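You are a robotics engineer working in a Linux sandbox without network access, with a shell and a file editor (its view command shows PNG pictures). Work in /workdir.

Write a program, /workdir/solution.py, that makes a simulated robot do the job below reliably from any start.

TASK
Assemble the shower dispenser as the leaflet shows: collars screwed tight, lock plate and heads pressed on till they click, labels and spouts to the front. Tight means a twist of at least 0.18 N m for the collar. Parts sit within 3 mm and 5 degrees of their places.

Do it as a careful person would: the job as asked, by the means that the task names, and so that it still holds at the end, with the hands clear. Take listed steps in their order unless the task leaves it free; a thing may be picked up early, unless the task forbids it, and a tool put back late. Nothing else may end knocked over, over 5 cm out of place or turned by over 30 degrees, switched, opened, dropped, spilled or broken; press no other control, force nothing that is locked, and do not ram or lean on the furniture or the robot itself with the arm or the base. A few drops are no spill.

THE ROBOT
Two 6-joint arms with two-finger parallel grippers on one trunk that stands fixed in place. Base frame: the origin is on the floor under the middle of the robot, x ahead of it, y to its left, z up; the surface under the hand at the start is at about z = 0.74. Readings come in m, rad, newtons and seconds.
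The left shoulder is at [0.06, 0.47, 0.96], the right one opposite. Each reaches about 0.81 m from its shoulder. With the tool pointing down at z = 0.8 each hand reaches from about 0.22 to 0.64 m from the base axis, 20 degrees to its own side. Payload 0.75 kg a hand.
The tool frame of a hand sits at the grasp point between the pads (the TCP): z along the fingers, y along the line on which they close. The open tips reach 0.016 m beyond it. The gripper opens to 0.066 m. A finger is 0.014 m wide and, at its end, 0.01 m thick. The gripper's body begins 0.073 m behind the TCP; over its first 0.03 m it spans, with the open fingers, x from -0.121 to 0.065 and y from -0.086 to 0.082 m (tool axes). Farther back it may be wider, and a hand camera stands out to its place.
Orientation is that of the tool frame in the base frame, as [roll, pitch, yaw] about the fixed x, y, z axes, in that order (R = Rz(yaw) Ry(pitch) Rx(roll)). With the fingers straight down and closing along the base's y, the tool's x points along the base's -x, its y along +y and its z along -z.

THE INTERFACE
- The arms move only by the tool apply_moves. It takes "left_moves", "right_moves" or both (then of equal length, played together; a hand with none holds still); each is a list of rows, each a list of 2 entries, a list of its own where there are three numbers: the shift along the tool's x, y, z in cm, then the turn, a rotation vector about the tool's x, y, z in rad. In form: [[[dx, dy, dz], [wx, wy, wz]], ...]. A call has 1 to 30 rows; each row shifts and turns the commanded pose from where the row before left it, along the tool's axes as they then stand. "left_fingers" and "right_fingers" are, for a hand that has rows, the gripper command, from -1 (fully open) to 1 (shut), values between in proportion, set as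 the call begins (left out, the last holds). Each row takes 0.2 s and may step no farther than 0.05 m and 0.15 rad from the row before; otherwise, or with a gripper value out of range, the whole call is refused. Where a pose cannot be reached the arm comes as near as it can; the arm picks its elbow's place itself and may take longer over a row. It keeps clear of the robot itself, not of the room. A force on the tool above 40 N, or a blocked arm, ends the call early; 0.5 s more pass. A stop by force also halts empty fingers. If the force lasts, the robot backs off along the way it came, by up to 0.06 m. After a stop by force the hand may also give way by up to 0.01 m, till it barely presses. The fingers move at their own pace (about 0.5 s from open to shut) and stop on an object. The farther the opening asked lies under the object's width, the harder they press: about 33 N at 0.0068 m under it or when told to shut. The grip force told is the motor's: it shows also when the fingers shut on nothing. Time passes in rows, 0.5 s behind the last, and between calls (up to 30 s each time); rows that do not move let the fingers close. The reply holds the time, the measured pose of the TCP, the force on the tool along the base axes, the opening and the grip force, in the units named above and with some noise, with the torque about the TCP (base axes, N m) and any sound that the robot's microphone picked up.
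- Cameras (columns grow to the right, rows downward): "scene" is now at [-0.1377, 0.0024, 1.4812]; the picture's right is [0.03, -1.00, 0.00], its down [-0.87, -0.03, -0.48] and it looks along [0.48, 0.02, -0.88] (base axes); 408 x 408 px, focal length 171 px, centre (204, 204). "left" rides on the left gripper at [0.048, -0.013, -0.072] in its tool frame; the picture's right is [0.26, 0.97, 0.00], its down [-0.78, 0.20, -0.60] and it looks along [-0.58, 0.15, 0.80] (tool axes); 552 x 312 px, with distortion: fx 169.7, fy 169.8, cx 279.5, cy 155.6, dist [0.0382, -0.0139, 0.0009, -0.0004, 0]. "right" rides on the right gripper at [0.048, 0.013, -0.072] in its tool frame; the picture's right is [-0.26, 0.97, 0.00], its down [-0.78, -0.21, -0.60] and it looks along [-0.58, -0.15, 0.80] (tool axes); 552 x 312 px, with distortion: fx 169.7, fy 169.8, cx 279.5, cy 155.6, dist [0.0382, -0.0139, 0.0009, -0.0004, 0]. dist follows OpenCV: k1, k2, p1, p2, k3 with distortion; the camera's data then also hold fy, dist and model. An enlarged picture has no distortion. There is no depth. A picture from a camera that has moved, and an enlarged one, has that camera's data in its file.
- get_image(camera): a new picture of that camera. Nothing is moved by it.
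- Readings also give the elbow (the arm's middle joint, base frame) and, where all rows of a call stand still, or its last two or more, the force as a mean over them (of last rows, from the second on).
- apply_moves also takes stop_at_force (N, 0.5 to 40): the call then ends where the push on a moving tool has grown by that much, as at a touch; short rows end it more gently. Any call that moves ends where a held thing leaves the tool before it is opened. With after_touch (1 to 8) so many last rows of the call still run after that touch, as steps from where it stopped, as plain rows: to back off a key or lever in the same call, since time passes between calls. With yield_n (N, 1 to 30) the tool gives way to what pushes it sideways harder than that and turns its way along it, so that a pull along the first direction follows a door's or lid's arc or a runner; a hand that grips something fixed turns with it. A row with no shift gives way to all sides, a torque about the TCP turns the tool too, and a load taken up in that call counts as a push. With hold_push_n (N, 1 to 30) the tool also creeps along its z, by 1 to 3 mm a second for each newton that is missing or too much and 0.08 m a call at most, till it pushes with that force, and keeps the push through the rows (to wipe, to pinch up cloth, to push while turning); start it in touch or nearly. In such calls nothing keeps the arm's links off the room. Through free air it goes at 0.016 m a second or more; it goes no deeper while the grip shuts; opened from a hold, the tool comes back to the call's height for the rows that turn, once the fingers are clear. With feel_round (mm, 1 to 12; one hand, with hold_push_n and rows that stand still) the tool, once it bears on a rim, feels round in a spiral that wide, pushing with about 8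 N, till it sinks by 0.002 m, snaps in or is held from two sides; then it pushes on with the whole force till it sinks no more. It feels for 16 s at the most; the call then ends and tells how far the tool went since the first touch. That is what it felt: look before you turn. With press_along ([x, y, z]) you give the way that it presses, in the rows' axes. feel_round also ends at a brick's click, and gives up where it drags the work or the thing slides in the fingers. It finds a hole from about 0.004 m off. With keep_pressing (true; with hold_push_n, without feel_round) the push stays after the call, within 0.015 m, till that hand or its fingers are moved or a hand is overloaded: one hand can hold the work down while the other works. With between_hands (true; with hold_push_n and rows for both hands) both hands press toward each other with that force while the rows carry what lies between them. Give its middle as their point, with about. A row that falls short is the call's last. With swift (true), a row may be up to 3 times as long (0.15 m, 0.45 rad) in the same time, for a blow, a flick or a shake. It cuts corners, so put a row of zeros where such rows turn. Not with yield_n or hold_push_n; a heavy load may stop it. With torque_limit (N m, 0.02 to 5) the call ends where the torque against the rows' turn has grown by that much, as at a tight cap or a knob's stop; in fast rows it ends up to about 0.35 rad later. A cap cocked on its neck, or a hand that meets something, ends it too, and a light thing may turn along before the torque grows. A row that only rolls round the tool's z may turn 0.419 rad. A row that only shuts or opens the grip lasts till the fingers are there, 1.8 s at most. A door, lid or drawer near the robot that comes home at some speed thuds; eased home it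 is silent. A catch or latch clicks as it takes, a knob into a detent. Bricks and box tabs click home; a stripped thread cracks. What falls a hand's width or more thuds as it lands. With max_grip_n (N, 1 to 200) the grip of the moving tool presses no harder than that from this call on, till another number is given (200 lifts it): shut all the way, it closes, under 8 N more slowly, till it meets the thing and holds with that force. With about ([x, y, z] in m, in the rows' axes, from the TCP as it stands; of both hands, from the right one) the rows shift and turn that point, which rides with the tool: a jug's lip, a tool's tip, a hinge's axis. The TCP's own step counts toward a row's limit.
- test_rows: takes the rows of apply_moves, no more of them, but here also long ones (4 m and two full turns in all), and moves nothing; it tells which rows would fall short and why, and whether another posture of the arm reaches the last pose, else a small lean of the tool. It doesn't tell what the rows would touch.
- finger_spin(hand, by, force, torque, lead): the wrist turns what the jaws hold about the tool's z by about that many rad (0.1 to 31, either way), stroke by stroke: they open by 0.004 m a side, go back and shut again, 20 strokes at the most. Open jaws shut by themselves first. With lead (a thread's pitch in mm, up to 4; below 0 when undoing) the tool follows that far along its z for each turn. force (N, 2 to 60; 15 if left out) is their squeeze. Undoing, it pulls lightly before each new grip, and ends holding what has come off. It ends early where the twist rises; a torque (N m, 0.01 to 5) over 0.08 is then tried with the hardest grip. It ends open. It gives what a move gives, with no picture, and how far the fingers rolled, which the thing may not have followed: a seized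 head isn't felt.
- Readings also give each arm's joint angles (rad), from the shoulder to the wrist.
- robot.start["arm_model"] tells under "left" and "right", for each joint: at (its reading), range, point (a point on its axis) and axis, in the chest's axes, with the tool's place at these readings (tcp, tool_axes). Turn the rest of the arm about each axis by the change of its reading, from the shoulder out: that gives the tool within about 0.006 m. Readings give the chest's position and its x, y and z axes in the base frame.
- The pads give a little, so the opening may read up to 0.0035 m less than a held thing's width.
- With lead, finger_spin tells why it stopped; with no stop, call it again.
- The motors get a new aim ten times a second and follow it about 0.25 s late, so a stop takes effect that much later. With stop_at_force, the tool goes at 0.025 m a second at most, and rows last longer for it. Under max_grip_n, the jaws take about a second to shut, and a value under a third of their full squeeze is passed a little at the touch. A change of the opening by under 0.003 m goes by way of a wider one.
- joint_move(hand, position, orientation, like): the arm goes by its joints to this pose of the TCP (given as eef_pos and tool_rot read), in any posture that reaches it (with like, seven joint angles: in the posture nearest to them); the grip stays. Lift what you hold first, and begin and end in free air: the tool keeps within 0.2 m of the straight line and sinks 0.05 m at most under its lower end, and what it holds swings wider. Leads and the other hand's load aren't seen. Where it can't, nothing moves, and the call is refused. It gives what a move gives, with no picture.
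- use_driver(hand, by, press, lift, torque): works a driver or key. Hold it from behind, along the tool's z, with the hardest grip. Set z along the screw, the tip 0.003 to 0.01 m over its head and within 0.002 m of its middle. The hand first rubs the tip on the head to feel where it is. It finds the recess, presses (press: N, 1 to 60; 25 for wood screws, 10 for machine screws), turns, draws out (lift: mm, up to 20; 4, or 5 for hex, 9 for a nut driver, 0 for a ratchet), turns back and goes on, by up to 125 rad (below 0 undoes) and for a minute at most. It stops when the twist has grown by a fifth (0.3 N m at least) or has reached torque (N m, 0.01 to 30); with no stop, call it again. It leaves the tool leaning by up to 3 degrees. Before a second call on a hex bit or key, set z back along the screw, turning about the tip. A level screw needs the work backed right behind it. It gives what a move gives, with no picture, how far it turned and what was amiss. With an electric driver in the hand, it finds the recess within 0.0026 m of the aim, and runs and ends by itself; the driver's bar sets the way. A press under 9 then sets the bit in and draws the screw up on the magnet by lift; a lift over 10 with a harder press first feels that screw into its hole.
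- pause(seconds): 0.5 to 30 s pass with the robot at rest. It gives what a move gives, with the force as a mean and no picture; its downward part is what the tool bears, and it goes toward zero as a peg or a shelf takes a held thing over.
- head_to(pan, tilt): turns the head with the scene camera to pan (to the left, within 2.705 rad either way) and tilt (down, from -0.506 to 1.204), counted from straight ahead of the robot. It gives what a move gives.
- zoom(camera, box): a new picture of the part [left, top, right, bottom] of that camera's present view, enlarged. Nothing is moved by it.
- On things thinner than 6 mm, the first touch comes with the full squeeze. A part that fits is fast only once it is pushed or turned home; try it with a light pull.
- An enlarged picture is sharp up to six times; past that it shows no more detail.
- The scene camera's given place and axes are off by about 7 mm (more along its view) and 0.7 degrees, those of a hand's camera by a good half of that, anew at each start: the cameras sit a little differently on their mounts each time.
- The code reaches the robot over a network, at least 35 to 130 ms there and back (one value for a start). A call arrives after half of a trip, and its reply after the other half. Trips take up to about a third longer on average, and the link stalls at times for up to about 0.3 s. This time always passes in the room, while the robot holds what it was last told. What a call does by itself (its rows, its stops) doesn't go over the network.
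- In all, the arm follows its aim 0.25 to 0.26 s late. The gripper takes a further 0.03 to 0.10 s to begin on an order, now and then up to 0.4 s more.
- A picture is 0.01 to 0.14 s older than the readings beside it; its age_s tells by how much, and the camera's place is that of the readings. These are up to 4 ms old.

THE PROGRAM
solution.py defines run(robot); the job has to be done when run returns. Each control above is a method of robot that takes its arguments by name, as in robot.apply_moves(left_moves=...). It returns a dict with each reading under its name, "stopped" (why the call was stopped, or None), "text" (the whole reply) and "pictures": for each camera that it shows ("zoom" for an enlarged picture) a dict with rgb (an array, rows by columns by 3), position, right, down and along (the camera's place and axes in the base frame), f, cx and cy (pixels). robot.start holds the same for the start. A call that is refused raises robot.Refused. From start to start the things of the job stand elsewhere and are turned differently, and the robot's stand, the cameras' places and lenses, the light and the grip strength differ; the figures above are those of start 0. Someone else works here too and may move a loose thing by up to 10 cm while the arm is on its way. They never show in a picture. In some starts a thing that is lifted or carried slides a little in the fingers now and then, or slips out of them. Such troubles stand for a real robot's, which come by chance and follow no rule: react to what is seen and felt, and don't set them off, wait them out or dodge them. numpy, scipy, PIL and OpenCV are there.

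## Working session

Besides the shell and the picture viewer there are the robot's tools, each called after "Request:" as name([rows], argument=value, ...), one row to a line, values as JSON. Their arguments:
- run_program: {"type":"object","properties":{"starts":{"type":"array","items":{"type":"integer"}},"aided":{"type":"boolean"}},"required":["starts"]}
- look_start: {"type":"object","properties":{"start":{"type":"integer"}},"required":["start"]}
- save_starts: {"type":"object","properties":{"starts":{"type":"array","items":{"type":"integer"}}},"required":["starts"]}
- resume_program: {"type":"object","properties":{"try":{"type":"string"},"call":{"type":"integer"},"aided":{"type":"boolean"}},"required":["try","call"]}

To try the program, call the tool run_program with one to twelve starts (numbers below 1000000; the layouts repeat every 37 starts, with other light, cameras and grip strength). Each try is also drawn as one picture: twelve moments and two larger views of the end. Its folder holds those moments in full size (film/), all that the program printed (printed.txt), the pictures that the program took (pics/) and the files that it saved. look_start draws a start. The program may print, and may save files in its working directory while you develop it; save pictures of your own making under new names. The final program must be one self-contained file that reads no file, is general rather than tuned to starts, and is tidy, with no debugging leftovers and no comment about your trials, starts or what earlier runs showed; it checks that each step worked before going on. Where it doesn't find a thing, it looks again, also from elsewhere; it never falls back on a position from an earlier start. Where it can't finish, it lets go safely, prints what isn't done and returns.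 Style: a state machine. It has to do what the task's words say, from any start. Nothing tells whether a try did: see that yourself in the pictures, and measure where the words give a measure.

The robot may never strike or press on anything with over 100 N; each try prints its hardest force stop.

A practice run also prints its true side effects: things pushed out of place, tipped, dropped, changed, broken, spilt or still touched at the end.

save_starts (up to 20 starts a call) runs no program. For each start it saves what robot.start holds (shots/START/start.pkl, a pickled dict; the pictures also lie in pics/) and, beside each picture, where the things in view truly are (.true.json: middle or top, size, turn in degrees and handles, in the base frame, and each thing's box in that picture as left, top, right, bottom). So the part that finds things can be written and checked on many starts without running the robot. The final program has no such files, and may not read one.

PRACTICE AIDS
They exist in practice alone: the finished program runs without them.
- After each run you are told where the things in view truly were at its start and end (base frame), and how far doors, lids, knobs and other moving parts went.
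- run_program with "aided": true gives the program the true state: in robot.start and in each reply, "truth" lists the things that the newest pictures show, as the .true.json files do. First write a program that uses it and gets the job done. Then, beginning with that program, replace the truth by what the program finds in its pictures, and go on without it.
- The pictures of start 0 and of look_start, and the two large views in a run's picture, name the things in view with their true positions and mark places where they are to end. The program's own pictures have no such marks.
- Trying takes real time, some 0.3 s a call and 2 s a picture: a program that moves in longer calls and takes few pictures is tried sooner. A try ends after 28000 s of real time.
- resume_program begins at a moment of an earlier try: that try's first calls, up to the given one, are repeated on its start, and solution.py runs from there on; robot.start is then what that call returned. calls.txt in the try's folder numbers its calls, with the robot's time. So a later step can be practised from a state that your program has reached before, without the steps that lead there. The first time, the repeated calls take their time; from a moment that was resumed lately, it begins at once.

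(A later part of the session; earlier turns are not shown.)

```bash
cd /workdir; cat src/c_*.py src/d_*.py src/e_*.py
```

```text
# ---------------------------------------------------------------- the arms' kinematics

DOWN = np.diag([-1.0, 1.0, -1.0])
UPPER_ARM, UPPER_BEND, FOREARM, HAND = np.hypot(0.3, 0.06), np.arctan2(0.06, 0.3), 0.3, 0.2
JOINT_LOW = vec(-2.6, -1.2, 0.36, -2.8, 0.3, -2.98)
JOINT_HIGH = vec(2.6, 1.19, 2.75, 2.8, 2.12, 2.98)
JOINT_AXES = (2, 1, 1, 2, 1, 2)
LINKS = np.array([[0, 0, 0], [0.06, 0, 0.3], [0, 0, FOREARM], [0, 0, 0], [0, 0, 0], [0, 0, HAND]])


def about(axis, angle):
    """Rotation matrices about a coordinate axis, for any array of angles."""
    i, j = (axis + 1) % 3, (axis + 2) % 3
    R = np.zeros(np.shape(angle) + (3, 3))
    R[..., axis, axis] = 1
    R[..., i, i] = R[..., j, j] = np.cos(angle)
    R[..., j, i] = np.sin(angle)
    R[..., i, j] = -R[..., j, i]
    return R


def forward(q):
    """The tool's pose from the shoulder, and each joint's place and axis, for any array of postures."""
    R, p = np.eye(3), np.zeros(q.shape[:-1] + (3,))
    places, axes = [], []
    for j, axis in enumerate(JOINT_AXES):
        R = R @ about(axis, q[..., j])
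        places.append(p)
        axes.append(R[..., axis])
        p = p + R @ LINKS[j]
    return frame(R, p), np.stack(places, -2), np.stack(axes, -2)


def backward(T):
    """The postures for tool poses given from the shoulder, and how far inside the joints' limits they lie."""
    wrist = T[..., :3, 3] - HAND * T[..., :3, 2]
    far = length(wrist)
    bend = np.arccos(np.clip((far ** 2 - UPPER_ARM ** 2 - FOREARM ** 2) / (2 * UPPER_ARM * FOREARM), -1, 1))
    swing = np.arctan2(wrist[..., 1], wrist[..., 0])
    lift = (np.arccos(wrist[..., 2] / far) - UPPER_BEND
            - np.arctan2(FOREARM * np.sin(bend), UPPER_ARM + FOREARM * np.cos(bend)))
    elbow = bend + UPPER_BEND
    R = np.swapaxes(about(2, swing) @ about(1, lift + elbow), -1, -2) @ T[..., :3, :3]
    q = np.stack([swing, lift, elbow, np.arctan2(R[..., 1, 2], R[..., 0, 2]),
                  np.arccos(np.clip(R[..., 2, 2], -1, 1)), np.arctan2(R[..., 2, 1], -R[..., 2, 0])], -1)
    return q, (np.minimum(q - JOINT_LOW, JOINT_HIGH - q) * vec(1, 3, 1, 1, 1, 1)).min(-1)
# ---------------------------------------------------------------- one arm: where it truly is, and how to move it

STILL = [[0.0, 0.0, 0.0], [0.0, 0.0, 0.0]]
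OPEN = 66 * MM
STIFFNESS = vec(260, 260, 260, 60, 80, 20)


class Trouble(Exception):
    """A step did not work out."""


class Drift:
    """How far the tool lies from where the motors read it: a Gaussian process over the arm's postures, made of
    offsets of the mount, the joints and the tool, of sag, and of a local rest."""

    SIZES = np.r_[[9 * MM] * 3, [0.7 * DEG] * 3, [0.5 * DEG] * 6, [3 * MM] * 3, [2.5 * DEG] * 3, [1.5 * DEG] * 3]
    LOCAL = spread(1.5, 1.5, 1.5, 0.5, 0.5, 0.5)

    def __init__(self):
        self.postures, self.errors, self.noise = np.zeros((0, 6)), np.zeros((0, 6)), []
        self.basis, self.weights, self.precision = np.zeros((0, len(self.SIZES))), np.zeros(0), np.zeros((0, 0))

    def terms(self, q):
        T, places, axes = forward(q)
        R, p = T[..., :3, :3], T[..., :3, 3]
        eye, zero = np.broadcast_to(np.eye(3), R.shape), np.zeros(R.shape)
        joints = np.concatenate([np.cross(axes, p[..., None, :] - places), axes], -1)
        Rt = np.swapaxes(R, -1, -2)
        rows = [np.concatenate([eye, zero], -1), np.concatenate([np.cross(eye, p[..., None, :]), eye], -1), joints,
                np.concatenate([Rt, zero], -1), np.concatenate([zero, Rt], -1),
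                joints[..., [1, 2, 4], :] * joints[..., [1, 2, 4], 2:3]]
        return np.swapaxes(np.concatenate(rows, -2), -1, -2) * self.SIZES

    def kinship(self, q):
        return np.exp(-length((q[..., None, :] - self.postures) * vec(1, 1, 1, 0.6, 0.6, 0.4)) / 0.7)

    def learn(self, q, error, noise):
        """The newest sighting is taken at its word, as the things around were placed by it too."""
        self.postures, self.errors = np.vstack([self.postures, q])[-60:], np.vstack([self.errors, error])[-60:]
        self.noise = [older + self.LOCAL * 0.004 for older in self.noise[-59:]] + [noise]
        self.basis = np.vstack(self.terms(self.postures))
        K = self.basis @ self.basis.T + np.kron(self.kinship(self.postures), self.LOCAL)
        K += block_diag(*self.noise[:-1], 0.02 * noise)
        self.precision = np.linalg.inv(K)
        self.weights = self.precision @ self.errors.ravel()

    def mean(self, q):
        return (self.terms(q) @ (self.basis.T @ self.weights)
                + self.kinship(q) @ self.weights.reshape(-1, 6) @ self.LOCAL)

    def doubt(self, q):
        terms = self.terms(q)
        link = terms @ self.basis.T + np.kron(self.kinship(q), self.LOCAL)
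        return terms @ terms.T + 1.02 * self.LOCAL - link @ self.precision @ link.T


class Arm:
    """Poses are those of the real tool in the board's frame; postures are what the motors read."""

    def __init__(self, robot, side):
        self.robot, self.side = robot, side
        self.sign = 1 if side == 'left' else -1
        chest = frame(np.array(robot.start['chest axes']).T, robot.start['chest position'])
        self.shoulder = shift(*carry(chest, robot.start['arm_model'][side]['point'][1]))
        self.mount = self.shoulder
        self.parking = backward(frame(turn(self.sign * 20 * DEG * Z) @ DOWN, (0.14, self.sign * 0.11, 0.16)))[0]
        self.drift = Drift()
        self.tool = Body()
        self.camera = Body(parent=self.tool)
        self.fingers = [Body(finger_shape(k), parent=self.tool, blur=2 * MM) for k in (-1, 1)]
        self.calibrated, self.attempts, self.mountings = False, 0, []
        self.shut, self.held_width, self.clicks = False, 0.0, 0
        self.read(robot.start)
        self.aim = self.q
        self.camera.local = inv(self.told) @ View(robot.start['pictures'][side], None).told

    def read(self, reply):
        R = Rotation.from_euler('xyz', reply[self.side + '_tool_rot']).as_matrix()
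        self.locate(frame(R, reply[self.side + '_eef_pos']))
        self.width = reply[self.side + '_width']
        for finger, k in zip(self.fingers, (-1, 1)):
            finger.local = shift(y=k * self.width / 2)
        self.reply = reply

    def read_camera(self, told):
        """The camera's place in a picture is a later reading of the tool's pose than that of the last move."""
        self.mountings.append(inv(self.told) @ told)
        first = self.mountings[0]
        self.locate(told @ inv(nudged(first, np.median(offset(first, np.array(self.mountings)), 0))))

    def locate(self, told):
        self.told = told
        self.q = backward(inv(self.shoulder) @ told)[0]
        self.tool.local = self.pose()

    @property
    def parked(self):
        return np.abs(self.q - self.parking).max() < 0.1

    @property
    def twist(self):
        """The torque against a clockwise turn about the fingers' axis."""
        return -self.told[:3, 2] @ self.reply[self.side + '_moment']

    def pose(self, q=None):
        q = self.q if q is None else q
        return self.mount @ nudged(forward(q)[0], self.drift.mean(q))

    def posture(self, T, rounds=3):
        T = inv(self.mount) @ T
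        q, room = backward(T)
        for _ in range(rounds):
            q, room = backward(nudged(T, -self.drift.mean(q)))
        return q, room

    @staticmethod
    def play(q):
        """Half the band in which friction holds each joint still; the shoulder's grows with its load."""
        reach = length(forward(q)[0][:2, 3])
        return vec(1.8, 26 * reach, 6.0, 2.0, 3.2, 2.0) * 1e-3

    def follow(self, path, width=None, touch=False, wait=0, **options):
        """Plays a list of postures. Each joint is aimed beyond its goal by its play, so that it gets there.
        Where the tool may touch something, all that is left of the way is counted as wound up in the joints."""
        aims, start, last, slack = [self.aim], self.q, self.q, self.aim - self.q
        for q in path:
            moves = np.abs(q - last) > 0.8e-3
            slack = np.where(moves, np.sign(q - last) * self.play(q), slack)
            if len(aims) == 1 and len(path) > 1:
                aims.append(last + slack)
            last = np.where(moves, q, last)
            aims.append(last + slack)
        rows = self.rows(aims) + [STILL] * wait
        for i in range(0, len(rows), 30):
            if self.call(rows[i:i + 30], width, **options)['stopped']:
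                return False
        self.aim = aims[-1]
        if not touch:
            play = self.play(self.q)
            self.aim = self.q + np.where(np.abs(self.q - start) > 2.5e-3, slack, np.clip(self.aim - self.q, -play, play))
        return True

    @staticmethod
    def rows(aims):
        aims = np.vstack(aims[:1] + [np.linspace(a, b, int(np.abs(b - a).max() / 0.5) + 2)[1:] for a, b in zip(aims, aims[1:])])
        rows, poses = [], forward(aims)[0]
        for A, B in zip(poses, poses[1:]):
            step = offset(np.eye(4), inv(A) @ B)
            n = int(max(length(step[:3]) / 0.049, length(step[3:]) / 0.148)) + 1
            rows += [[(100 / n * turn(-step[3:] * i / n) @ step[:3]).tolist(), (step[3:] / n).tolist()] for i in range(n)]
        return rows

    def call(self, rows, width=None, **options):
        options[self.side + '_moves'] = rows
        if width is not None:
            options[self.side + '_fingers'] = float(np.clip(1 - 2 * width / OPEN, -1, 1))
            self.shut, self.held_width = width == 0, 0.0
        self.read(self.robot.apply_moves(**options))
        heard = self.reply['text'].partition('heard:')[2].partition('\n')[0]
        self.clicks += 'snap' in heard or 'click' in heard
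        if self.reply['stopped']:
            self.aim = self.q
        if self.width < self.held_width - 3.5 * MM:
            self.held_width = self.width
            raise Trouble('the part has slipped in the %s hand' % self.side)
        return self.reply

    def grip(self, width, skew=0.0):
        """Shuts the fingers, and tells whether they hold something of that width, which may yet lie askew."""
        if self.call([STILL] * 4, 0.0, max_grip_n=200)['stopped']:
            self.call([STILL] * 4, 0.0)
        self.held_width = min(self.width, width - 1.5 * MM)
        return -5.5 * MM < self.width - width < (2.5 + 20 * skew) * MM

    def open(self, width):
        self.call([STILL] * 3, width)

    def line(self, goal, step=8 * MM):
        """The postures along a straight way from here to a pose."""
        here = self.pose()
        way = offset(here, goal)
        n = int(max(length(way[:3]) / step, length(way[3:]) / 0.1)) + 1
        return self.posture(nudged(here, way * np.arange(1, n + 1)[:, None] / n))

    def glide(self, goal, **options):
        path, play = self.line(goal)
        if play.min() < -0.05 or np.abs(np.diff(np.vstack([self.q, path]), axis=0)).max() > 0.7:
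            return False
        return self.follow(path, **options)

    def press(self, most):
        """Presses straight down, harder and harder, till something clicks; then eases off. Tells whether it did."""
        clicks, start = self.clicks, self.q
        tool, places, axes = forward(start)
        give = -np.cross(axes, tool[:3, 3] - places)[:, 2] / STIFFNESS
        for force in np.arange(6, most, 4):
            if self.clicks > clicks or length(vec(*self.reply[self.side + '_ft_force'])) > 32:
                break
            if not self.follow([start + force * give], touch=True, wait=1):
                break
        self.call(self.rows([self.aim, self.q]))
        self.aim = self.q
        return self.clicks > clicks

    def feel(self):
        """Feels round for a hole under a held part that bears on its rim."""
        self.call([STILL] * 2, hold_push_n=12, feel_round=4, press_along=(-self.pose()[2, :3]).tolist())
        self.aim = self.q

    def miss(self, goal, point=(0, 0, 0)):
        """What is left to go: the shift of a point that rides with the tool, and the turn."""
        here = self.pose()
        return carry(goal, point) - carry(here, point), offset(here, goal)[3:]

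    def settle(self, goal, point=(0, 0, 0), across=1.0 * MM, height=1.5 * MM, angle=0.8 * DEG, tries=8):
        for _ in range(tries):
            away, askew = self.miss(goal, point)
            if length(away[:2]) < across and abs(away[2]) < height and length(askew) < angle:
                return True
            q, room = self.posture(goal)
            if room < -0.08 or not self.follow([q]):
                return False
        return False
# ---------------------------------------------------------------- what things look like (mm)
# The board's frame has its origin on the board under the bracket's middle; the dispenser's front faces -x.

BOARD = vec(-85, -390, 225, 390)
TABLE_Z = -10
POCKETS = {'green': 64, 'blue': 0, 'orange': -64}
POST_Y, POST_TOP = 108, 101
FLOOR, RIM, NECK_TOP = 8, 31.8, 106
RACK_X, RACK_YS, RACK_TOP = 170, (180, 240, 300), 94
PEG_X, PEG_YS, PEG_TOP = 160, (-215, -275, -335), 12
COLLAR_YS = (-195, -255, -315)
PLATE_REST = (165, -30, 14)


def board_shape():
    s = Shape(2.5)
    x0, y0, x1, y1 = BOARD + vec(6, 6, -6, -6)
    s.loop([(x0, y0, 0), (x1, y0, 0), (x1, y1, 0), (x0, y1, 0)])
    s.box((*BOARD[:2], TABLE_Z), (*BOARD[2:], -2), edges='')
    s.box((RACK_X - 25, 145.5, RACK_TOP - 7.3), (RACK_X + 25, 334.5, RACK_TOP), edges='tb')
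    for y in (145.5, 327.3):
        s.box((RACK_X - 25, y, 0), (RACK_X + 25, y + 7.2, RACK_TOP - 7.3), edges='v')
    for y in (-100, 40):
        s.box((130, y - 5, 0), (200, y + 5, PLATE_REST[2]), edges='tv')
    for y in PEG_YS:
        s.drum(PEG_X, y, 8.6, 0, PEG_TOP, edges='tv')
        s.drum(PEG_X, y, 3.5, PEG_TOP, 20, edges='')
    return s


def bracket_shape():
    s = Shape(2.0)
    s.box((-34.1, -119.3, 0), (34.1, 119.3, 7.8), edges='t')
    s.box((-28.5, -93.5, FLOOR), (28.5, 93.5, RIM), edges='tv')
    for y in POCKETS.values():
        s.loop([(-26, y - 26, RIM), (26, y - 26, RIM), (26, y + 26, RIM), (-26, y + 26, RIM)])
    for y in (-POST_Y, POST_Y):
        s.drum(0, y, 5.8, FLOOR, POST_TOP, edges='tv')
        s.drum(0, y, 2.9, POST_TOP, 108, edges='v')
        s.drum(0, y, 2.9, 108, 112, top=1.3, edges='tv')
    return s


def shelf_shape():
    """The robot's own base plate, in the base frame."""
    s = Shape(6.0)
    s.line((177, -450, 835), (177, 450, 835))
    s.box((-100, -750, 790), (177, 750, 835), edges='')
    return s


def leaflet_shape():
    s = Shape(5.0)
    foot, slope = vec(-96, 0, 0), vec(134, 0, 265)
    front = unit(np.cross(slope, Y))
    for share in (0, 0.47, 0.9, 1):
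        s.line(foot + share * slope - 205 * Y, foot + share * slope + 205 * Y, front, front)
    for y in (-210, -100, 0, 100, 210):
        s.line(foot + y * Y, foot + 0.9 * slope + y * Y, front, front)
    s.solid([corner + y * Y for corner in (foot, foot + slope, -foot) for y in (-210, 210)])
    return s


def bottle_shape():
    s = Shape(2.0)
    s.box((-25, -25, 0), (25, 25, 92), radius=3.9)
    s.drum(0, 0, 12, 92, NECK_TOP, edges='tv')
    s.ring(0, 0, NECK_TOP, 8.4, out=-1)
    return s


def pump_shape():
    s = Shape(1.0)
    s.drum(0, 0, 11.5, 0, 1.9, edges='tb')
    s.drum(0, 0, 5.95, 1.9, 19, edges='tv')
    s.drum(0, 0, 3.8, 19, 30.1, edges='tv')
    s.drum(0, 0, 3.8, 30.1, 32, edges='t', top=2.7)
    s.drum(0, 0, 7.5, -26.5, 0, edges='bv')
    s.drum(0, 0, 2.5, -88, -26.5, edges='bv')
    return s


def collar_shape():
    s = Shape(1.0)
    s.drum(0, 0, 15.95, 0, 16)
    s.ring(0, 0, 13, 15.95)
    s.ring(0, 0, 16, 6.7, out=-1)
    return s


def plate_shape():
    s = Shape(1.5)
    s.box((-23, -119, 0), (23, 119, 5))
    for y, r in [(y, 17.15) for y in POCKETS.values()] + [(-POST_Y, 3.3), (POST_Y, 3.3)]:
        s.ring(0, y, 5, r, out=-1)
    return s


def head_shape():
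    s = Shape(1.0, dark=True)
    s.drum(0, 0, 12.28, 10, 21, radius=1.7, edges='tv')
    s.ring(0, 0, 10, 12.28, -1)
    s.drum(0, 0, 7.74, 0, 10, edges='bv')
    s.ring(0, 0, 0, 3.9, -1, -1)
    s.box((-39.6, -4.06, 13), (-10, 4.06, 19.45), radius=0.3)
    return s


def finger_shape(side):
    """In the tool's axes, from the plane of the finger's pad."""
    s = Shape(1.0)
    inner, back, flank = -side * Y, unit(vec(0, 50 * side, 16.1)), unit(vec(50, 0, 12.1))
    for k in (-1, 1):
        s.line((5.55 * k, 0.42 * side, 16), (14.73 * k, 3.0 * side, -25), inner, flank * (k, 1, 1))
        s.line((5.55 * k, 1.85 * side, 16), (14.73 * k, 18.1 * side, -25), back, flank * (k, 1, 1))
        s.line((0, 1.6 * side, -2.75), (5.36 * k, 3.0 * side, -25), inner, inner)
    s.line((-5.55, 0.42 * side, 16), (5.55, 0.42 * side, 16), inner, Z)
    sections = ((5.55, 0.42, 1.85, 16), (16.7, 3.6, 21.7, -34), (30, 3.6, 50, -75))
    for pair in (sections[:2], sections[1:]):
        s.solid([(k * x, side * y, z) for x, *ys, z in pair for y in ys for k in (-1, 1)])
    return s
```

```bash
cd /workdir; cat src/f_*.py
```

```text
# ---------------------------------------------------------------- the loose parts, and how to find one in pictures


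def ramp(value, low, high):
    return np.clip((value - low) / (high - low), 0, 1)


def tint(view, colour):
    """How much each pixel has one of the parts' colours, judged against the colour of the board's mat."""
    if colour not in view.maps:
        r, g, b = np.moveaxis(np.log(view.smooth + 6) - np.log(view.mat + 6).astype(np.float32), 2, 0)
        pale = ramp(np.hypot(r - g - 0.15, b - g + 0.1), 0.4, 0.25)
        view.maps[colour] = {
            'green': lambda: ramp(2 * g - r - b, 0.25, 0.6) * ramp(g - r, 0.05, 0.2),
            'blue': lambda: ramp(b - r, 0.4, 0.65) * ramp(b - g, 0.1, 0.25),
            'orange': lambda: ramp(r - b, 0.9, 1.25) * ramp(r, -0.3, 0.1) * ramp(r - g, 0.95, 0.8),
            'white': lambda: ramp(r + g + b, 0.3, 1.2) * pale,
            'black': lambda: ramp(r + g + b, -0.3, -1.3) * pale}[colour]().astype(np.float32)
    return view.maps[colour]


def tinted_edges(view, colour, blur):
    if (colour, blur) not in view.maps:
        own = cv2.GaussianBlur(grain(tint(view, colour), 0.12), (0, 0), blur) * max(1.0, blur / 1.5)
        view.maps[colour, blur] = 0.6 * view.edges(blur) + 0.4 * own
    return view.maps[colour, blur]


def ground(P):
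    """The height of the board or the table under each point."""
    (x0, y0, x1, y1), x, y = BOARD * MM, P[..., 0], P[..., 1]
    return np.where((x > x0) & (x < x1) & (y > y0) & (y < y1), 0, TABLE_Z * MM)


def fan(most, step):
    return np.arange(-most, most + 1, step)


def around(radius, heights, count=6, phase=0.0):
    angles = phase + np.arange(count) * 2 * np.pi / count
    return np.array([(radius * np.cos(a), radius * np.sin(a), z) for z in heights for a in angles]) * MM


class Kind:
    """A kind of part. Its core is a few points that show its colour; rests are the ways it can lie (turns about
    x and then y, in degrees), stands those in which it can be set down; homes are the holders it may be in; it
    looks the same after a turn by its period."""

    def __init__(self, name, shape, core, rests, stands, period, homes=()):
        self.name, self.shape, self.core, self.period = name, shape, core, period
        self.rests, self.stands = (spin(Y, np.array(turns)[:, 1] * DEG) @ spin(X, np.array(turns)[:, 0] * DEG)
                                   for turns in (rests, stands))
        self.homes = [shift(*vec(*place) * MM) for place in homes]
        corners = shape.corners()
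        self.hull = corners[ConvexHull(corners).vertices]
        self.skin = np.vstack([self.hull[::len(self.hull) // 16 + 1], shape.table[::len(shape.table) // 40, :3]])
        self.bounds = np.array([corners.min(0), corners.max(0)])
        self.middle = self.bounds.mean(0)
        self.radius = length(corners - self.middle).max()

    def grounded(self, poses):
        P = carry(poses, self.hull)
        return shift(z=(ground(P) - P[..., 2]).max(-1)) @ poses

    def centre(self, poses):
        return poses[..., :3, :3] @ self.middle + poses[..., :3, 3]

    def turned(self, poses, rotvecs):
        """Poses turned about the part's middle."""
        return nudged(poses @ shift(*self.middle), np.concatenate([0 * rotvecs, rotvecs], -1)) @ shift(*-self.middle)


BOTTLE = Kind('bottle', bottle_shape(), np.vstack([around(28, (7, 85), 4, np.pi / 4), around(9, (99,), 3)]),
              [(0, 0)] * 3 + [(90, 0)] * 3 + [(a, b) for a in (15, 35, 50, 65, 78) for b in (-15, 0, 15)],
              [(0, 0), (90, 0), (-90, 0), (0, 90), (0, -90)], np.pi / 2)
PUMP = Kind('pump', pump_shape(), np.vstack([around(7, (1,), 4), around(0, (-20, -8, 10, 16, 26), 1)]),
            [(96, 0), (83, 0), (60, 0), (40, 0)], [(96, 0)], 0, [(RACK_X, y, RACK_TOP) for y in RACK_YS])
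COLLAR = Kind('collar', collar_shape(), around(12, (14,), 8),
              [(0, 0)] * 3 + [(180, 0), (90, 0), (25, 0)], [(0, 0), (90, 0)], 0, [(-5, y, 0) for y in COLLAR_YS])
PLATE = Kind('plate', plate_shape(), np.array([(x, y, 4) for x in (-15, 15) for y in (-110, -90, -32, 32, 90, 110)]) * MM,
             [(0, 0), (0, 0), (4, 0), (9, 0), (0, 18)], [(0, 0)], np.pi, [PLATE_REST])
HEAD = Kind('head', head_shape(), np.vstack([around(8, (16,), 5), np.array([(x, 0, 17) for x in (-18, -26, -34)]) * MM]),
            [(0, 0), (0, -21), (93, -12), (-93, -12)] * 2 + [(20, -10), (-20, -10), (0, 30), (50, -20), (-50, -20), (180, 0)],
            [(0, 0), (90, -12), (-90, -12)], 2 * np.pi, [(PEG_X, y, PEG_TOP) for y in PEG_YS])


PLAY = spread(0.7, 0.7, 0.4, 0.3, 0.3, 1)
SLID, WRENCHED = spread(4, 0.5, 4, 1.5, 4, 1.5), spread(3, 0.5, 3, 2, 10, 2)


class Thing(Body):
    def __init__(self, kind, colour):
        super().__init__(kind.shape, kind.homes[len(kind.homes) // 2] if kind.homes else np.eye(4))
        self.kind, self.colour = kind, colour
        self.name = colour + ' ' + kind.name if kind is BOTTLE else kind.name
        self.found = self.sure = self.fast = self.level = False
        self.seat = None
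        self.doubt = spread(20, 20, 20, 20, 20, 20)
        self.credit, self.presses = 0.0, 0
        self.faces = np.zeros(4)
        self.mishaps, self.eyes, self.visits = {}, [], []

    @property
    def centre(self):
        return self.kind.centre(self.pose)

    @property
    def held(self):
        return self.parent is not None and self.seat is None

    @property
    def placed(self):
        return self.seat is not None and self.seat.done

    def stirs(self, focus):
        """Whether work on some parts may move this one. In its place, only work on its own bottle does."""
        if self in focus or not self.placed:
            return True
        return not self.fast and any(part.rides(self if self.kind is BOTTLE else self.seat.on) for part in focus)

    def prior(self):
        """Where the part is expected on what carries it, and how closely. In a seat it only stirs within the play."""
        if self.placed:
            away = offset(self.seat.middle(), self.local)
            share = 2 / max(np.sqrt(away @ np.linalg.solve(PLAY, away)), 2.1)
            return nudged(self.seat.middle(), share * away), 0.9 * self.doubt + 0.1 * PLAY
        return self.resting(self.doubt + spread(0.3, 0.1 if self.held else 0.3, 0.3, 0.3, 0.4, 0.3))

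    def slipping(self, doubt):
        """A doubt about how a held part has slid and turned between the pads, as one about its own origin."""
        lever = np.eye(6)
        lever[:3, 3:] = np.cross(np.eye(3), self.local[:3, 3] - 8 * MM * Z).T
        return lever @ doubt @ lever.T

    def resting(self, doubt):
        """The pose and a doubt about it; a small part that seems nearly to stand on the ground or a holder does so."""
        if self.parent is None and self.kind in (HEAD, COLLAR) and lean(self.local) < 7 * DEG:
            pose = self.kind.turned(self.local, np.cross(self.local[:3, 2], Z))
            homes = [home[2, 3] for home in self.kind.homes if length(offset(home, pose)[:2]) < 4 * MM]
            gap = min((floor - pose[2, 3] for floor in homes + [ground(pose[:3, 3])]), key=abs)
            if abs(gap) < 4 * MM:
                free = np.diag([1, 1, 0, 0, 0, 1])
                return shift(z=gap) @ pose, free @ doubt @ free + spread(0.2, 0.2, 0.4, 0.4, 0.4, 0.2)
        return self.local, doubt

    def labelled(self):
        """Whether it is known which side has the label, if any; the part's axes are turned to have it in front."""
        if self.kind is not BOTTLE:
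            return True
        k = self.faces.argmax()
        second, best = np.sort(self.faces)[-2:]
        if best >= 0 and best > 3 * second:
            self.local, self.faces = self.local @ spin(Z, k * np.pi / 2), np.roll(self.faces, -k)
            return True
        if best != 0:
            self.faces = np.zeros(4)
        return False


class Clues:
    """What one view tells of a part within some distance of a point: how far off the known bodies are at each
    pixel, where the part's colour stands out, and the rays through those pixels that no known body accounts for."""

    def __init__(self, view, thing, blockers, near, within):
        self.view, self.thing = view, thing
        self.eye = view.camera.pose[:3, 3]
        v, u = np.mgrid[1:view.rgb.shape[0]:3, 1:view.rgb.shape[1]:3]
        rays = view.rays(np.c_[u.ravel(), v.ravel()])
        far = ranges(blockers, self.eye, rays).reshape(u.shape).astype(np.float32)
        self.far = cv2.erode(far, np.ones((3, 3))) + 8 * MM
        way = (self.eye[2] - 10 * MM) / np.maximum(-rays[:, 2], 0.05)
        close = length((self.eye + rays * way[:, None] - near)[:, :2]) < within
        colour = tint(view, thing.colour)[v, u]
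        size = thing.kind.radius * view.f[0] / length(self.eye - near) / 3
        self.colour = np.clip(1.4 * (colour - 0.9 * cv2.GaussianBlur(colour, (0, 0), min(size, 30))), 0, 1)
        self.rays = rays[close & (self.far.ravel() > way) & (self.colour.ravel() > 0.35)]
        self.some = RANDOM.permutation(self.rays)[:30].astype(np.float32)

    def shown(self, Q):
        uv = self.view.pixels(Q)
        return uv, self.view.holds(uv) & (length(Q) < sample(self.far, (uv - 1) / 3))

    def guesses(self, count):
        """Resting poses that put some point of the part's core on one of the rays."""
        kind = self.thing.kind
        rays = RANDOM.choice(self.rays, count)
        rest = spin(Z, RANDOM.uniform(-np.pi, np.pi, count)) @ RANDOM.choice(kind.rests, count)
        anchor = (rest[:, :3, :3] @ RANDOM.choice(kind.core, count)[..., None])[..., 0]
        height = anchor[:, 2] - (rest[:, 2, :3] @ kind.hull.T).min(1)
        spots = np.zeros((count, 3))
        for _ in range(2):
            spots = self.eye + rays * ((height + ground(spots) - self.eye[2]) / np.minimum(rays[:, 2], -0.05))[:, None]
        return kind.grounded(frame(p=spots - anchor) @ rest)

    def colouring(self, local):
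        """How far the part has its colour at each pose (in the camera's axes); a bottle also has to cover the rays."""
        kind = self.thing.kind
        uv, shown = self.shown(carry(local, kind.core.astype(np.float32)))
        merit = 0.35 * dot(sample(self.colour, (uv - 1) / 3), shown) / (shown.sum(1) + 1.5)
        if kind is BOTTLE:
            rays = np.moveaxis(self.some @ self.view.camera.pose[:3, :3] @ local[:, :3, :3], 2, 0) + 1e-9
            low, high = ((bound - inv(local)[:, :3, 3]).T[..., None] / rays for bound in kind.bounds)
            merit += 0.4 * np.sum(np.minimum(low, high).max(0) < np.maximum(low, high).min(0), 1) / (len(self.some) + 1)
        return merit

    def edging(self, local, blur):
        """How well the picture's edges run along the part's at each pose."""
        shape, view = self.thing.shape, self.view
        P, T, facing, _ = shape.outline(inv(local)[:, :3, 3], np.linspace(0, len(shape.table) - 1, 90).astype(int))
        uv, shown = self.shown(carry(local, P))
        ways = doubled(view.pixels(carry(local, P + 0.5 * MM * T)) - uv)
        pixels = blur * view.f[0] / np.median(length(local[:, :3, 3]))
        edges = tinted_edges(view, self.thing.colour, float(np.clip(round(2 * pixels) / 2, 1, 6)))
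        shown &= facing
        return dot(dot(sample(edges, uv), ways), shown) / (0.7 * shown.sum(1) + 0.3 * facing.sum(1) + 3)


def likeness(clues, poses, blur=None):
    """A quick measure of how well each of many poses fits the pictures: by colour, and with a blur (m) by edges."""
    total, weights = np.zeros((2, len(poses)))
    for clue in clues:
        local = (inv(clue.view.camera.pose) @ poses).astype(np.float32)
        middle = clue.thing.kind.centre(local)
        weight = clue.view.holds(clue.view.pixels(middle), 10) * clue.view.f[0] / length(middle)
        some = np.flatnonzero(weight)
        if len(some):
            total[some] += weight[some] * (clue.colouring(local[some]) + (clue.edging(local[some], blur) if blur else 0))
        weights += weight
    return total / (weights + 0.05 * weights.max() + 1e-9)


def refine(thing, views, blockers, covariance, search=False):
    """Fits a part to the pictures from its present pose, and tells how well they bear it out (0 to 1)."""
    start, blockers = thing.local, blockers + [thing]
    if search:
        seek(views, [thing], blockers, thing, covariance)
    thing.doubt = fit(views, [thing], blockers, {thing: (start, covariance)})[thing]
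    return credit(thing, views, blockers)


def relocate(mover, views, blockers, covariance):
    """Tries a pose farther off for a body with all that rides on it, and keeps it if it fits clearly better."""
    start, group = mover.local, [body for body in blockers if body.rides(mover)]
    before = support(views, group, blockers)[0]
    if before < 0.8:
        seek(views[-1:], group, blockers, mover, covariance)
        fit(views, group, blockers, {mover: (start, covariance)})
        if support(views, group, blockers)[0] > before + 0.06:
            return True
    mover.local = start
    return False


def credit(thing, views, blockers):
    others = [body for body in blockers if body is not thing]
    share, count = support(views, [thing], others + [thing], evenly=True)
    whole = sum(trace.count for trace in trace_all(views, [thing], [thing]))
    core = carry(thing.pose, thing.kind.core)
    colour = np.concatenate([sample(tint(view, thing.colour), view.project(core[view.sees(core, others)])) for view in views])
    return share * (0.7 + 0.3 * ramp(colour.sum() / (len(colour) + 0.5), 0.1, 0.6)) * min(1, 2.2 * count / (whole + 20)) ** 0.5


def intrusion(poses, points, bodies):
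    """How deep some points of a part would reach into one of the bodies, at each of its poses."""
    depths = [-body.shape.outside(carry(inv(body.pose) @ poses, points)).min(-1) for body in bodies]
    return np.max(depths + [np.zeros(poses.shape[:-2])], 0)


def sift(thing, views, clues, poses, blockers, grounded):
    """Improves the likeliest of many poses of a part, on the ground or off it. Gives a few, each with its credit."""
    kind, solid = thing.kind, blockers if grounded else []
    poses = poses[np.argsort(-likeness(clues, poses) - 0.12 * RANDOM.random(len(poses)))[:2000]]

    def vary(poses):
        steps = RANDOM.standard_normal((len(poses), 6)) * size
        steps[:, 3:] *= 1.2 / kind.radius
        steps[:, 3:5] *= RANDOM.random((len(poses), 1)) < 0.4
        poses = frame(p=steps[:, :3]) @ kind.turned(poses, steps[:, 3:])
        return kind.grounded(poses) if grounded else poses

    for size, keep in ((5, 80), (3.5, 50), (2.5, 30), (1.8, 20), (1.2, 14), (0.8, 10)):
        size *= np.sqrt(kind.radius / 0.06) * MM
        poses = poses[intrusion(poses, np.vstack([kind.core, kind.middle]), solid) < 1 * MM]
        if not len(poses):
            return []
        poses = climb(lambda trials: likeness(clues, trials, 0.6 * size), poses, vary, keep, 20)
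    results, tried, before = [], [], (thing.local, thing.doubt)
    for pose in poses[np.argsort(-likeness(clues, poses, 0.6 * size))]:
        if len(tried) < 4 and not any(apart(kind, pose, other) < 2 * MM for other in tried):
            tried.append(pose)
            thing.local = pose
            merit = refine(thing, showing(views, thing.centre), blockers, spread(4, 4, 1, 3, 3, 6))
            merit *= 1 - 0.6 * (intrusion(thing.local, np.vstack([kind.core, kind.middle]), solid) > 1 * MM)
            merit *= 1 - 0.3 * ramp(intrusion(thing.local, kind.shape.table[:, :3], solid), 2 * MM, 5 * MM)
            results.append((merit, thing.local))
    thing.local, thing.doubt = before
    return results


def hunt(thing, views, blockers, near, within):
    """Seeks a part lying on the ground within some distance of a point."""
    clues = [Clues(view, thing, blockers, near, within) for view in views]
    most = max(len(clue.rays) for clue in clues)
    if most < 2:
        return []
    clues = [clue for clue in clues if len(clue.rays) > 0.1 * most]
    poses = np.concatenate([clue.guesses(int(5000 * len(clue.rays) / most)) for clue in clues])
    return sift(thing, views, clues, poses, blockers, True)


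def perched(thing, views, blockers, seat):
    """Seeks a part that has stayed askew on top of its seat."""
    clues = [Clues(view, thing, blockers, seat[:3, 3], 0.1) for view in showing(views, seat[:3, 3])]
    poses = shift(z=8 * MM) @ seat @ spin(Z, RANDOM.uniform(-np.pi, np.pi, 5000))
    tilt = np.arctan(0.4 * 44 * MM / max(thing.kind.radius, 44 * MM)) / DEG
    results = sift(thing, views, clues, nudged(poses, scatter(spread(3, 3, 4, tilt, tilt, 1), len(poses))), blockers, False)
    return [(0.9 * merit, pose) for merit, pose in results if -2 * MM < pose[2, 3] - seat[2, 3] < 25 * MM]


def twisted(thing, views, blockers):
    """Seeks a held part that has turned or slid far between the pads. Gives poses on the tool with their credit."""
    tool, held, pinch, results, n = thing.parent, thing.local, shift(z=8 * MM), [], 2000
    thing.attach(None)
    clues = [Clues(view, thing, blockers, thing.centre, 1) for view in views]
    for angle in fan(105, 30) * DEG:
        turns = nudged(pinch @ spin(Y, RANDOM.normal(angle, 15 * DEG, n)), scatter(SLID, n))
        poses = tool.pose @ turns @ inv(pinch) @ held @ spin(Z, RANDOM.normal(0, 0.35 * (thing.kind is HEAD), n))
        results += sift(thing, views, clues, poses, blockers, False)
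    thing.attach(tool)
    return [(merit, inv(tool.pose) @ pose) for merit, pose in results]


def showing(views, point):
    return [view for view in views if view.holds(view.project(point), -20)] or views[:1]


def aligned(kind, pose, like):
    """Of the poses in which a part looks the same, the one nearest to another."""
    R = pose[:3, :3].T @ like[:3, :3]
    angle = np.arctan2(R[1, 0] - R[0, 1], R[0, 0] + R[1, 1])
    return pose @ spin(Z, angle - wrap(angle, kind.period) if kind.period else angle)


def apart(kind, A, B):
    """How far a part's farthest corner lies between two poses."""
    return length(carry(aligned(kind, A, B), kind.hull) - carry(B, kind.hull)).max()


def on_holder(thing, views, blockers, home):
    """The credit and the pose of a part if it is in a holder, turned as fits best."""
    before, views = (thing.local, thing.doubt), showing(views, home[:3, 3])
    if thing.kind is HEAD:
        poses = home @ spin(Z, np.arange(0, 360, 5) * DEG)
        clues = [Clues(view, thing, blockers, home[:3, 3], 0.1) for view in views]
        home = poses[likeness(clues, poses, 1.2 * MM).argmax()]
    thing.local = inv(thing.base) @ home
    result = refine(thing, views, blockers, spread(1, 1, 0.5, 1, 1, 3), search=True), thing.local
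    thing.local, thing.doubt = before
    return result
```

```bash
cd /workdir; cat src/g_*.py
```

```text
# ---------------------------------------------------------------- what is known of the table, kept up by looking

GOOD, FAIR, POOR = 0.55, 0.42, 0.27
MAT_POINTS = np.array([(x, y, 0) for x in range(-70, 211, 14) for y in range(-370, 371, 14)]) * MM
LABEL_POINTS = np.array([(-25, y, z) for y in (-12, -4, 4, 12) for z in (42, 51, 64, 73)]) * MM
CORNERS = np.array(list(product((-1, 1), repeat=3)))
PLAIN_POINTS = np.array([(-25, y, z) for y in (-12, -4, 4, 12) for z in (12, 19, 26, 86)]) * MM
JOLTED = spread(3, 3, 2, 3, 3, 5)
SHOVED, SLIDING = spread(12, 12, 0.05, 0.05, 0.05, 5), spread(10, 15, 0.01, 0.001, 0.001, 1.2)


class Seat:
    """A place for a part, at a point (mm) of the bracket or of the part in the seat under it. The way in is straight
    down, with a halt to look and aim at each of the stations: a height over the seat, and the level of the part
    that has to be centred there. A part that is yet to be fastened rests higher by so much."""

    def __init__(self, bracket, name, kind, under, point, stations, rest=0):
        self.bracket, self.name, self.kind, self.under = bracket, name, kind, under
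        self.point, self.stations, self.rest = vec(*point) * MM, np.array(stations) * MM, rest * MM
        self.part, self.done = None, False

    @property
    def on(self):
        return self.under.part if self.under else self.bracket

    @property
    def pose(self):
        return frame(p=carry(self.on.pose, self.point)) @ spin(Z, heading(self.bracket.pose))

    def takes(self, thing):
        """Whether the seat is ready and meant for a part."""
        return not self.part and self.on and thing.kind is self.kind and (self.kind is not BOTTLE or thing.name == self.name)

    def fill(self, thing):
        thing.attach(self.on)
        self.part, thing.seat = thing, self

    def middle(self):
        """The pose of the seat's part, on what is under it, in the middle of its play."""
        return frame(p=self.point) @ spin(Z, heading(self.part.local))

    def confirm(self):
        part, gain = self.part, PLAY @ np.linalg.inv(PLAY + 4 * self.part.doubt) * (not self.part.fast)
        part.local, part.doubt = nudged(self.middle(), gain @ offset(self.middle(), part.local)), PLAY / 2
        self.done = True

    def empty(self):
        self.part.attach(None)
        self.part.seat, self.part.fast = None, False
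        self.part, self.done = None, False

    def misfit(self, thing):
        """How far a part is beside the seat, how far above it, and by how much it is turned."""
        away = offset(self.pose, thing.pose if thing.kind is BOTTLE else aligned(thing.kind, thing.pose, self.pose))
        return length(away[:2]), away[2], length(away[3:])

    def yaw(self):
        return wrap(heading(self.part.pose) - heading(self.pose))

    def holds(self, thing):
        aside, above, askew = self.misfit(thing)
        return aside < 3.5 * MM and above < self.rest + 4.5 * MM and askew < 8 * DEG


def leaflet_steps(bracket):
    """The seats, step by step."""
    bottles = [Seat(bracket, colour + ' bottle', BOTTLE, None, (0, y, FLOOR), [(48, 0), (30, 0)]) for colour, y in POCKETS.items()]
    pumps = [Seat(bracket, 'pump in the ' + under.name, PUMP, under, (0, 0, NECK_TOP), [(104, -88), (32, -26)]) for under in bottles]
    collars = [Seat(bracket, 'collar on the ' + under.name, COLLAR, under, (0, 0, 96), [(50, 16), (21, 16)], 8) for under in bottles]
    plate = Seat(bracket, 'lock plate', PLATE, None, (0, 0, POST_TOP), [(58, 0), (24, 0)], 3)
    heads = [Seat(bracket, 'head on the ' + under.name, HEAD, under, (0, 0, 21.5), [(42, 0), (18, 0)], 3.5) for under in pumps]
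    return [bottles, pumps, collars, [plate], heads]


class World:
    def __init__(self, robot):
        self.robot = robot
        self.arms = [Arm(robot, 'left'), Arm(robot, 'right')]
        self.scene_camera = Body()
        self.board, self.bracket = Body(board_shape()), Body(bracket_shape())
        self.bracket.doubt = spread(0.5, 0.5, 0.01, 0.01, 0.01, 0.2)
        self.shelf, self.leaflet = Body(shelf_shape()), Body(leaflet_shape())
        self.things = ([Thing(BOTTLE, colour) for colour in POCKETS] + [Thing(PLATE, 'black')]
                       + [Thing(kind, colour) for kind, colour in ((PUMP, 'white'), (COLLAR, 'white'), (HEAD, 'black'))
                          for _ in POCKETS])
        self.steps = leaflet_steps(self.bracket)
        self.seats = sum(self.steps, [])
        self.mats, self.phantoms = {}, []

    def bodies(self, but=None):
        return [self.board, self.bracket, self.shelf, self.leaflet] + [t for t in self.things if t.found and t is not but]

    def seat_under(self, thing):
        """The free seat in which a loose part seems to be, if any."""
        return next((seat for seat in self.seats if seat.takes(thing) and seat.holds(thing)), None)

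    def borne_out(self, body, views, blockers):
        """Whether the views, if they show enough of it, agree with the place of a body and all that rides on it."""
        share, count = support(views, [other for other in blockers if other.rides(body)], blockers)
        return share > 0.35 or count < 120

    def picture(self, name, camera, whole=None, points=None):
        """A camera's whole picture, or the part of it around some points, enlarged."""
        if whole is None:
            return View(self.robot.get_image(camera=name)['pictures'][name], camera)
        uv = np.clip(whole.project(points), 0, whole.size)
        size = whole.size * np.clip(((uv.max(0) - uv.min(0)) / whole.size).max(), 1 / 6, 0.6)
        corner = np.clip((uv.max(0) + uv.min(0) - size) / 2, 0, whole.size - size)
        box = [int(v) for v in np.round(np.r_[corner, corner + size])]
        return View(self.robot.zoom(camera=name, box=box)['pictures']['zoom'], camera)

    def weigh_light(self, name, views, blockers):
        points = MAT_POINTS[views[0].sees(MAT_POINTS, blockers)]
        if len(points) > 25:
            self.mats[name] = np.median(sample(views[0].smooth, views[0].project(points)), 0)
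        for view in views:
            view.mat = self.mats.get(name, self.mats['scene'])

    # ------------------------------------------------------------ through the scene camera

    def find_board(self):
        """Sets the board's frame: where the scene camera and the arms stand in it."""
        fixed, camera = [self.board, self.bracket], self.scene_camera
        whole = self.picture('scene', camera)
        camera.local = whole.told
        view = self.picture('scene', camera, whole, np.array([(0.15, -0.5, 0.75), (0.15, 0.55, 0.75), (0.8, 0, 0.75)]))
        x, y = np.mgrid[0.15:0.6:0.006, -0.25:0.3:0.006].reshape(2, -1)
        _, board = likeliest(scan(view, fixed, shift(x, y, 0.75) @ spin(Z, yaw), 2.0) for yaw in fan(8, 4) * DEG)
        camera.local = inv(board) @ whole.told
        seek([view], fixed, fixed, camera, spread(8, 8, 8, 0.7, 0.7, 1.2))
        fit([view], fixed, fixed, {camera: (camera.local, spread(10, 10, 10, 1, 1, 1))})
        base = frame(p=camera.local[:3, 3]) @ spin(Z, heading(camera.local @ inv(whole.told))) @ frame(p=-whole.told[:3, 3])
        self.shelf.local = base
        self.leaflet.local = shift(0.42, 0, TABLE_Z * MM)
        for arm in self.arms:
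            arm.mount = base @ arm.shoulder
            arm.locate(arm.told)
        fit([view], [self.shelf], [], {self.shelf: (base, spread(8, 1, 1, 0.1, 0.1, 0.7))}, (5, 5, 4, 2, 1))
        return self.borne_out(self.board, [view], fixed + [self.shelf])

    def follow_board(self, views):
        """Where the board has slid, moves all that does not stand on it the other way."""
        camera, blockers = self.scene_camera, self.bodies()
        start, before = camera.local, support(views, [self.board], blockers)[0]
        seek(views, [self.board], blockers, camera, SLIDING)
        fit(views, [self.board], blockers, {camera: (start, SLIDING)})
        if support(views, [self.board], blockers)[0] < before + 0.05:
            camera.local = start
        moved = camera.local @ inv(start)
        for body in [self.shelf, self.leaflet] + [t for t in self.things if t.parent is None and ground(t.centre) < 0]:
            body.local = moved @ body.local
        for arm in self.arms:
            arm.mount = moved @ arm.mount
            arm.locate(arm.told)

    def find_bracket(self, views):
        """Seeks the bracket, with what is on it, within a hand's breadth or two of where it was."""
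        bracket, blockers = self.bracket, self.bodies()
        group, start = [body for body in blockers if body.rides(bracket)], bracket.local
        if not self.borne_out(bracket, views, blockers):
            view, = self.scene_views([(-130, -250, 150, 250, 120)])
            x, y = np.mgrid[-0.13:0.13:0.004, -0.13:0.13:0.004].reshape(2, -1)
            _, bracket.local = likeliest(scan(view, group, shift(x, y) @ start @ spin(Z, yaw), 1.5) for yaw in fan(45, 3) * DEG)
        relocate(bracket, views, blockers, SHOVED / 9)
        fit(views, group, blockers, {bracket: (bracket.local, SHOVED / 25)})
        bracket.doubt = SHOVED / 100
        if not self.borne_out(bracket, views, blockers):
            bracket.local = start
            raise Trouble('the bracket is not to be seen')

    def find_leaflet(self):
        view, = self.scene_views([(280, -380, 520, 380, 280)])
        x, y = np.mgrid[0.3:0.56:0.005, -0.3:0.3:0.005].reshape(2, -1)
        _, pose = likeliest(scan(view, [self.leaflet], shift(x, y, TABLE_Z * MM) @ spin(Z, yaw), 2.0) for yaw in fan(24, 3) * DEG)
        self.leaflet.local = pose
        fit([view], [self.leaflet], [], {self.leaflet: (pose, spread(4, 4, 0.2, 0.05, 0.05, 2))})

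    def scene_views(self, patches):
        """The whole picture and an enlarged one for each patch (x0, y0, x1, y1, height in mm)."""
        camera = self.scene_camera
        whole = self.picture('scene', camera)
        views = [self.picture('scene', camera, whole, MM * np.array([(x, y, z) for x in (x0, x1) for y in (y0, y1) for z in (0, top)]))
                 for x0, y0, x1, y1, top in patches]
        if len(views) > 1:
            self.follow_board(views)
        fit(views, [self.board, self.bracket], self.bodies(), {camera: (camera.local, spread(3, 3, 3, 0.3, 0.3, 0.3))})
        self.weigh_light('scene', [whole] + views, self.bodies())
        return views

    def survey(self):
        """Finds everything that is not yet in its place. Tells whether the board is still where it was."""
        views = self.scene_views([(x0, y0, x0 + 240, y0 + 290, 70) for x0 in (-110, 120) for y0 in (-420, -140, 140)])
        if not self.borne_out(self.board, views, self.bodies()):
            return False
        self.find_bracket(views)
        loose = [t for t in self.things if t.parent is None]
        for thing in loose:
            if thing.found and credit(thing, views, self.bodies()) < 0.6 * min(thing.credit, GOOD):
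                thing.found = thing.sure = False
        for thing in loose:
            if not thing.found:
                self.find(thing, views, thing.centre, 0.16)
                if thing.credit < GOOD:
                    self.find(thing, views, vec(0.15, 0, 0), 0.65, (thing.credit, thing.local))
                thing.sure = thing.credit > 0.7 and lean(thing.pose) < 3 * DEG
        self.read_labels(views)
        return True

    # ------------------------------------------------------------ through either camera

    def find(self, thing, views, near, within, rival=None):
        """Seeks a part afresh: on its holders, in or on its seats and lying loose. A rival pose has to be beaten.
        What the scene camera takes for a part where a closer look has shown none counts for less."""
        kind, fingers = thing.kind, [f for arm in self.arms if views[0].camera is arm.camera for f in arm.fingers]
        blockers, results = self.bodies(but=thing) + fingers, [rival] if rival else []
        for home in kind.homes + [shift(z=seat.rest) @ seat.pose for seat in self.seats if seat.takes(thing)]:
            if length(home[:3, 3] - near) < within + 0.1 and not any(
                    t.kind is kind and length(t.pose[:3, 3] - home[:3, 3]) < 10 * MM for t in self.things if t in blockers):
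                merit, pose = on_holder(thing, views, blockers, home)
                results.append((merit + 0.08 if merit > FAIR else 0.5 * merit, pose))
        if rival or likeliest(results)[0] < 0.7:
            results += hunt(thing, views, blockers, near, within)
            for seat in self.seats:
                if seat.takes(thing) and length(kind.centre(seat.pose) - near) < 45 * MM:
                    results += perched(thing, views, blockers, seat.pose)
        for phantom in self.phantoms if not fingers else ():
            results = [(merit, pose) for merit, pose in results if merit > GOOD or length(kind.centre(pose) - phantom) > 30 * MM]
        thing.credit, pose = likeliest(results)
        thing.found, thing.doubt = thing.credit > 0.25, spread(2, 2, 2, 2, 2, 2)
        if thing.found:
            pose = aligned(kind, pose, thing.local)
            thing.faces *= apart(kind, pose, thing.local) < 8 * MM
            thing.local = pose

    def read_labels(self, views, more=()):
        """Counts for each side of each bottle what speaks for the label being on it."""
        blockers = self.bodies() + list(more)
        for bottle, view, k in product([t for t in self.things if t.kind is BOTTLE and t.found and t.sure], views, range(4)):
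            face = bottle.pose @ spin(Z, k * np.pi / 2)
            sight = view.camera.pose[:3, 3] - carry(face, LABEL_POINTS.mean(0))
            facing = unit(sight) @ -face[:3, 0]
            if facing < 0.22 or facing * view.f[0] / length(sight) < 200:
                continue
            label, plain = (view.project(P[view.sees(P, blockers)]) for P in (carry(face, LABEL_POINTS), carry(face, PLAIN_POINTS)))
            if len(label) >= 5:
                colour = sample(tint(view, bottle.colour), label)
                if np.median(colour) > 0.6:
                    bottle.faces[k] -= 1
                elif colour.max() < 0.05 and np.sum(sample(tint(view, bottle.colour), plain) > 0.7) > max(2, 0.7 * len(plain)):
                    bottle.faces[k] += 1

    # ------------------------------------------------------------ through a hand's camera

    def calibrate(self, arm):
        """Finds how the camera sits on the hand, from where it sees the open fingers."""
        whole = self.picture(arm.side, arm.camera)
        arm.camera.local = nominal = inv(arm.told) @ whole.told
        points = carry(arm.tool.pose, np.array([(0, -48, 5), (0, 48, 5)]) * MM)
        views = [whole, self.picture(arm.side, arm.camera, whole, points)]
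        fingers = [Body(finger.shape, finger.local, arm.tool) for finger in arm.fingers]
        covariance = spread(4, 4, 4, 0.25, 0.25, 0.25)
        seek(views[:1], fingers, fingers, arm.camera, covariance)
        seek(views[1:], fingers, fingers, arm.camera, covariance / 25)
        fit(views, fingers, fingers, {arm.camera: (nominal, covariance)})
        arm.calibrated = support(views[1:], fingers, fingers)[0] > 0.7
        return arm.calibrated

    def look(self, arm, focus=(), points=None):
        """Takes a whole and an enlarged picture, and fits the tool's pose and the parts in focus to them."""
        whole = self.picture(arm.side, arm.camera)
        arm.read_camera(whole.told)
        tool, bracket, blockers = arm.tool, self.bracket, self.bodies() + arm.fingers
        expected, doubt = tool.local, arm.drift.doubt(arm.q) + spread(0.7, 0.7, 0.7, 0.3, 0.3, 0.3)
        things = [t for t in self.things if t in focus or (t.found and t.sure and not t.held)]
        marks, results = [self.board, bracket] + [t for t in things if t.sure and not t.held], []
        for wider in (1, 6, 30):
            tool.local = expected
            seek([whole], marks, blockers, tool, wider * doubt)
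            fit([whole], marks, blockers, {tool: (expected, 4 * wider * doubt)}, (1.4, 1.0))
            results.append((support([whole], marks, blockers)[0] - 0.05 * len(results), wider, tool.local))
            if results[-1][0] > GOOD:
                break
        _, wider, tool.local = max(results, key=lambda result: result[0])
        if points is None and focus:
            points = carry(focus[0].pose, focus[0].kind.hull)
        views = [whole]
        if points is not None:
            views.append(self.picture(arm.side, arm.camera, whole, (points[:, None] + 9 * MM * CORNERS).reshape(-1, 3)))
        self.weigh_light(arm.side, views, blockers)
        priors = {thing: thing.prior() for thing in things if thing.stirs(focus)}
        priors[bracket] = bracket.local, bracket.doubt + spread(0.3, 0.3, 0.01, 0.01, 0.01, 0.15)
        priors[tool] = expected, (3 + wider) * doubt
        before = {body: body.local for body in things + [bracket]}
        doubts = fit(views, [self.board, bracket] + things, blockers, priors)
        suspects = {t: t.doubt + (t.slipping(SLID) if t.held else JOLTED) for t in focus if not t.placed}
        if not self.borne_out(bracket, [whole], blockers):
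            suspects = {bracket: SHOVED}
        moved = {body: body.resting(wide) if body in things else (body.local, wide)
                 for body, wide in suspects.items() if relocate(body, views, blockers, wide)}
        if moved:
            doubts = fit(views, [self.board, bracket] + things, blockers, {**priors, **moved})
        if not (self.borne_out(self.board, [whole], blockers) and self.borne_out(bracket, [whole], blockers)):
            tool.local = expected
            for body, local in before.items():
                body.local = local
            raise Trouble('the %s camera does not show the board and the bracket where they were' % arm.side)
        for body in before:
            body.doubt = doubts.get(body, PLAY / 2)
        arm.drift.learn(arm.q, offset(forward(arm.q)[0], inv(arm.mount) @ tool.local), doubts[tool])
        arm.locate(arm.told)
        for thing in focus:
            thing.credit = credit(thing, views[-1:], blockers)
        self.read_labels(views[-1:], arm.fingers)
        return views
```

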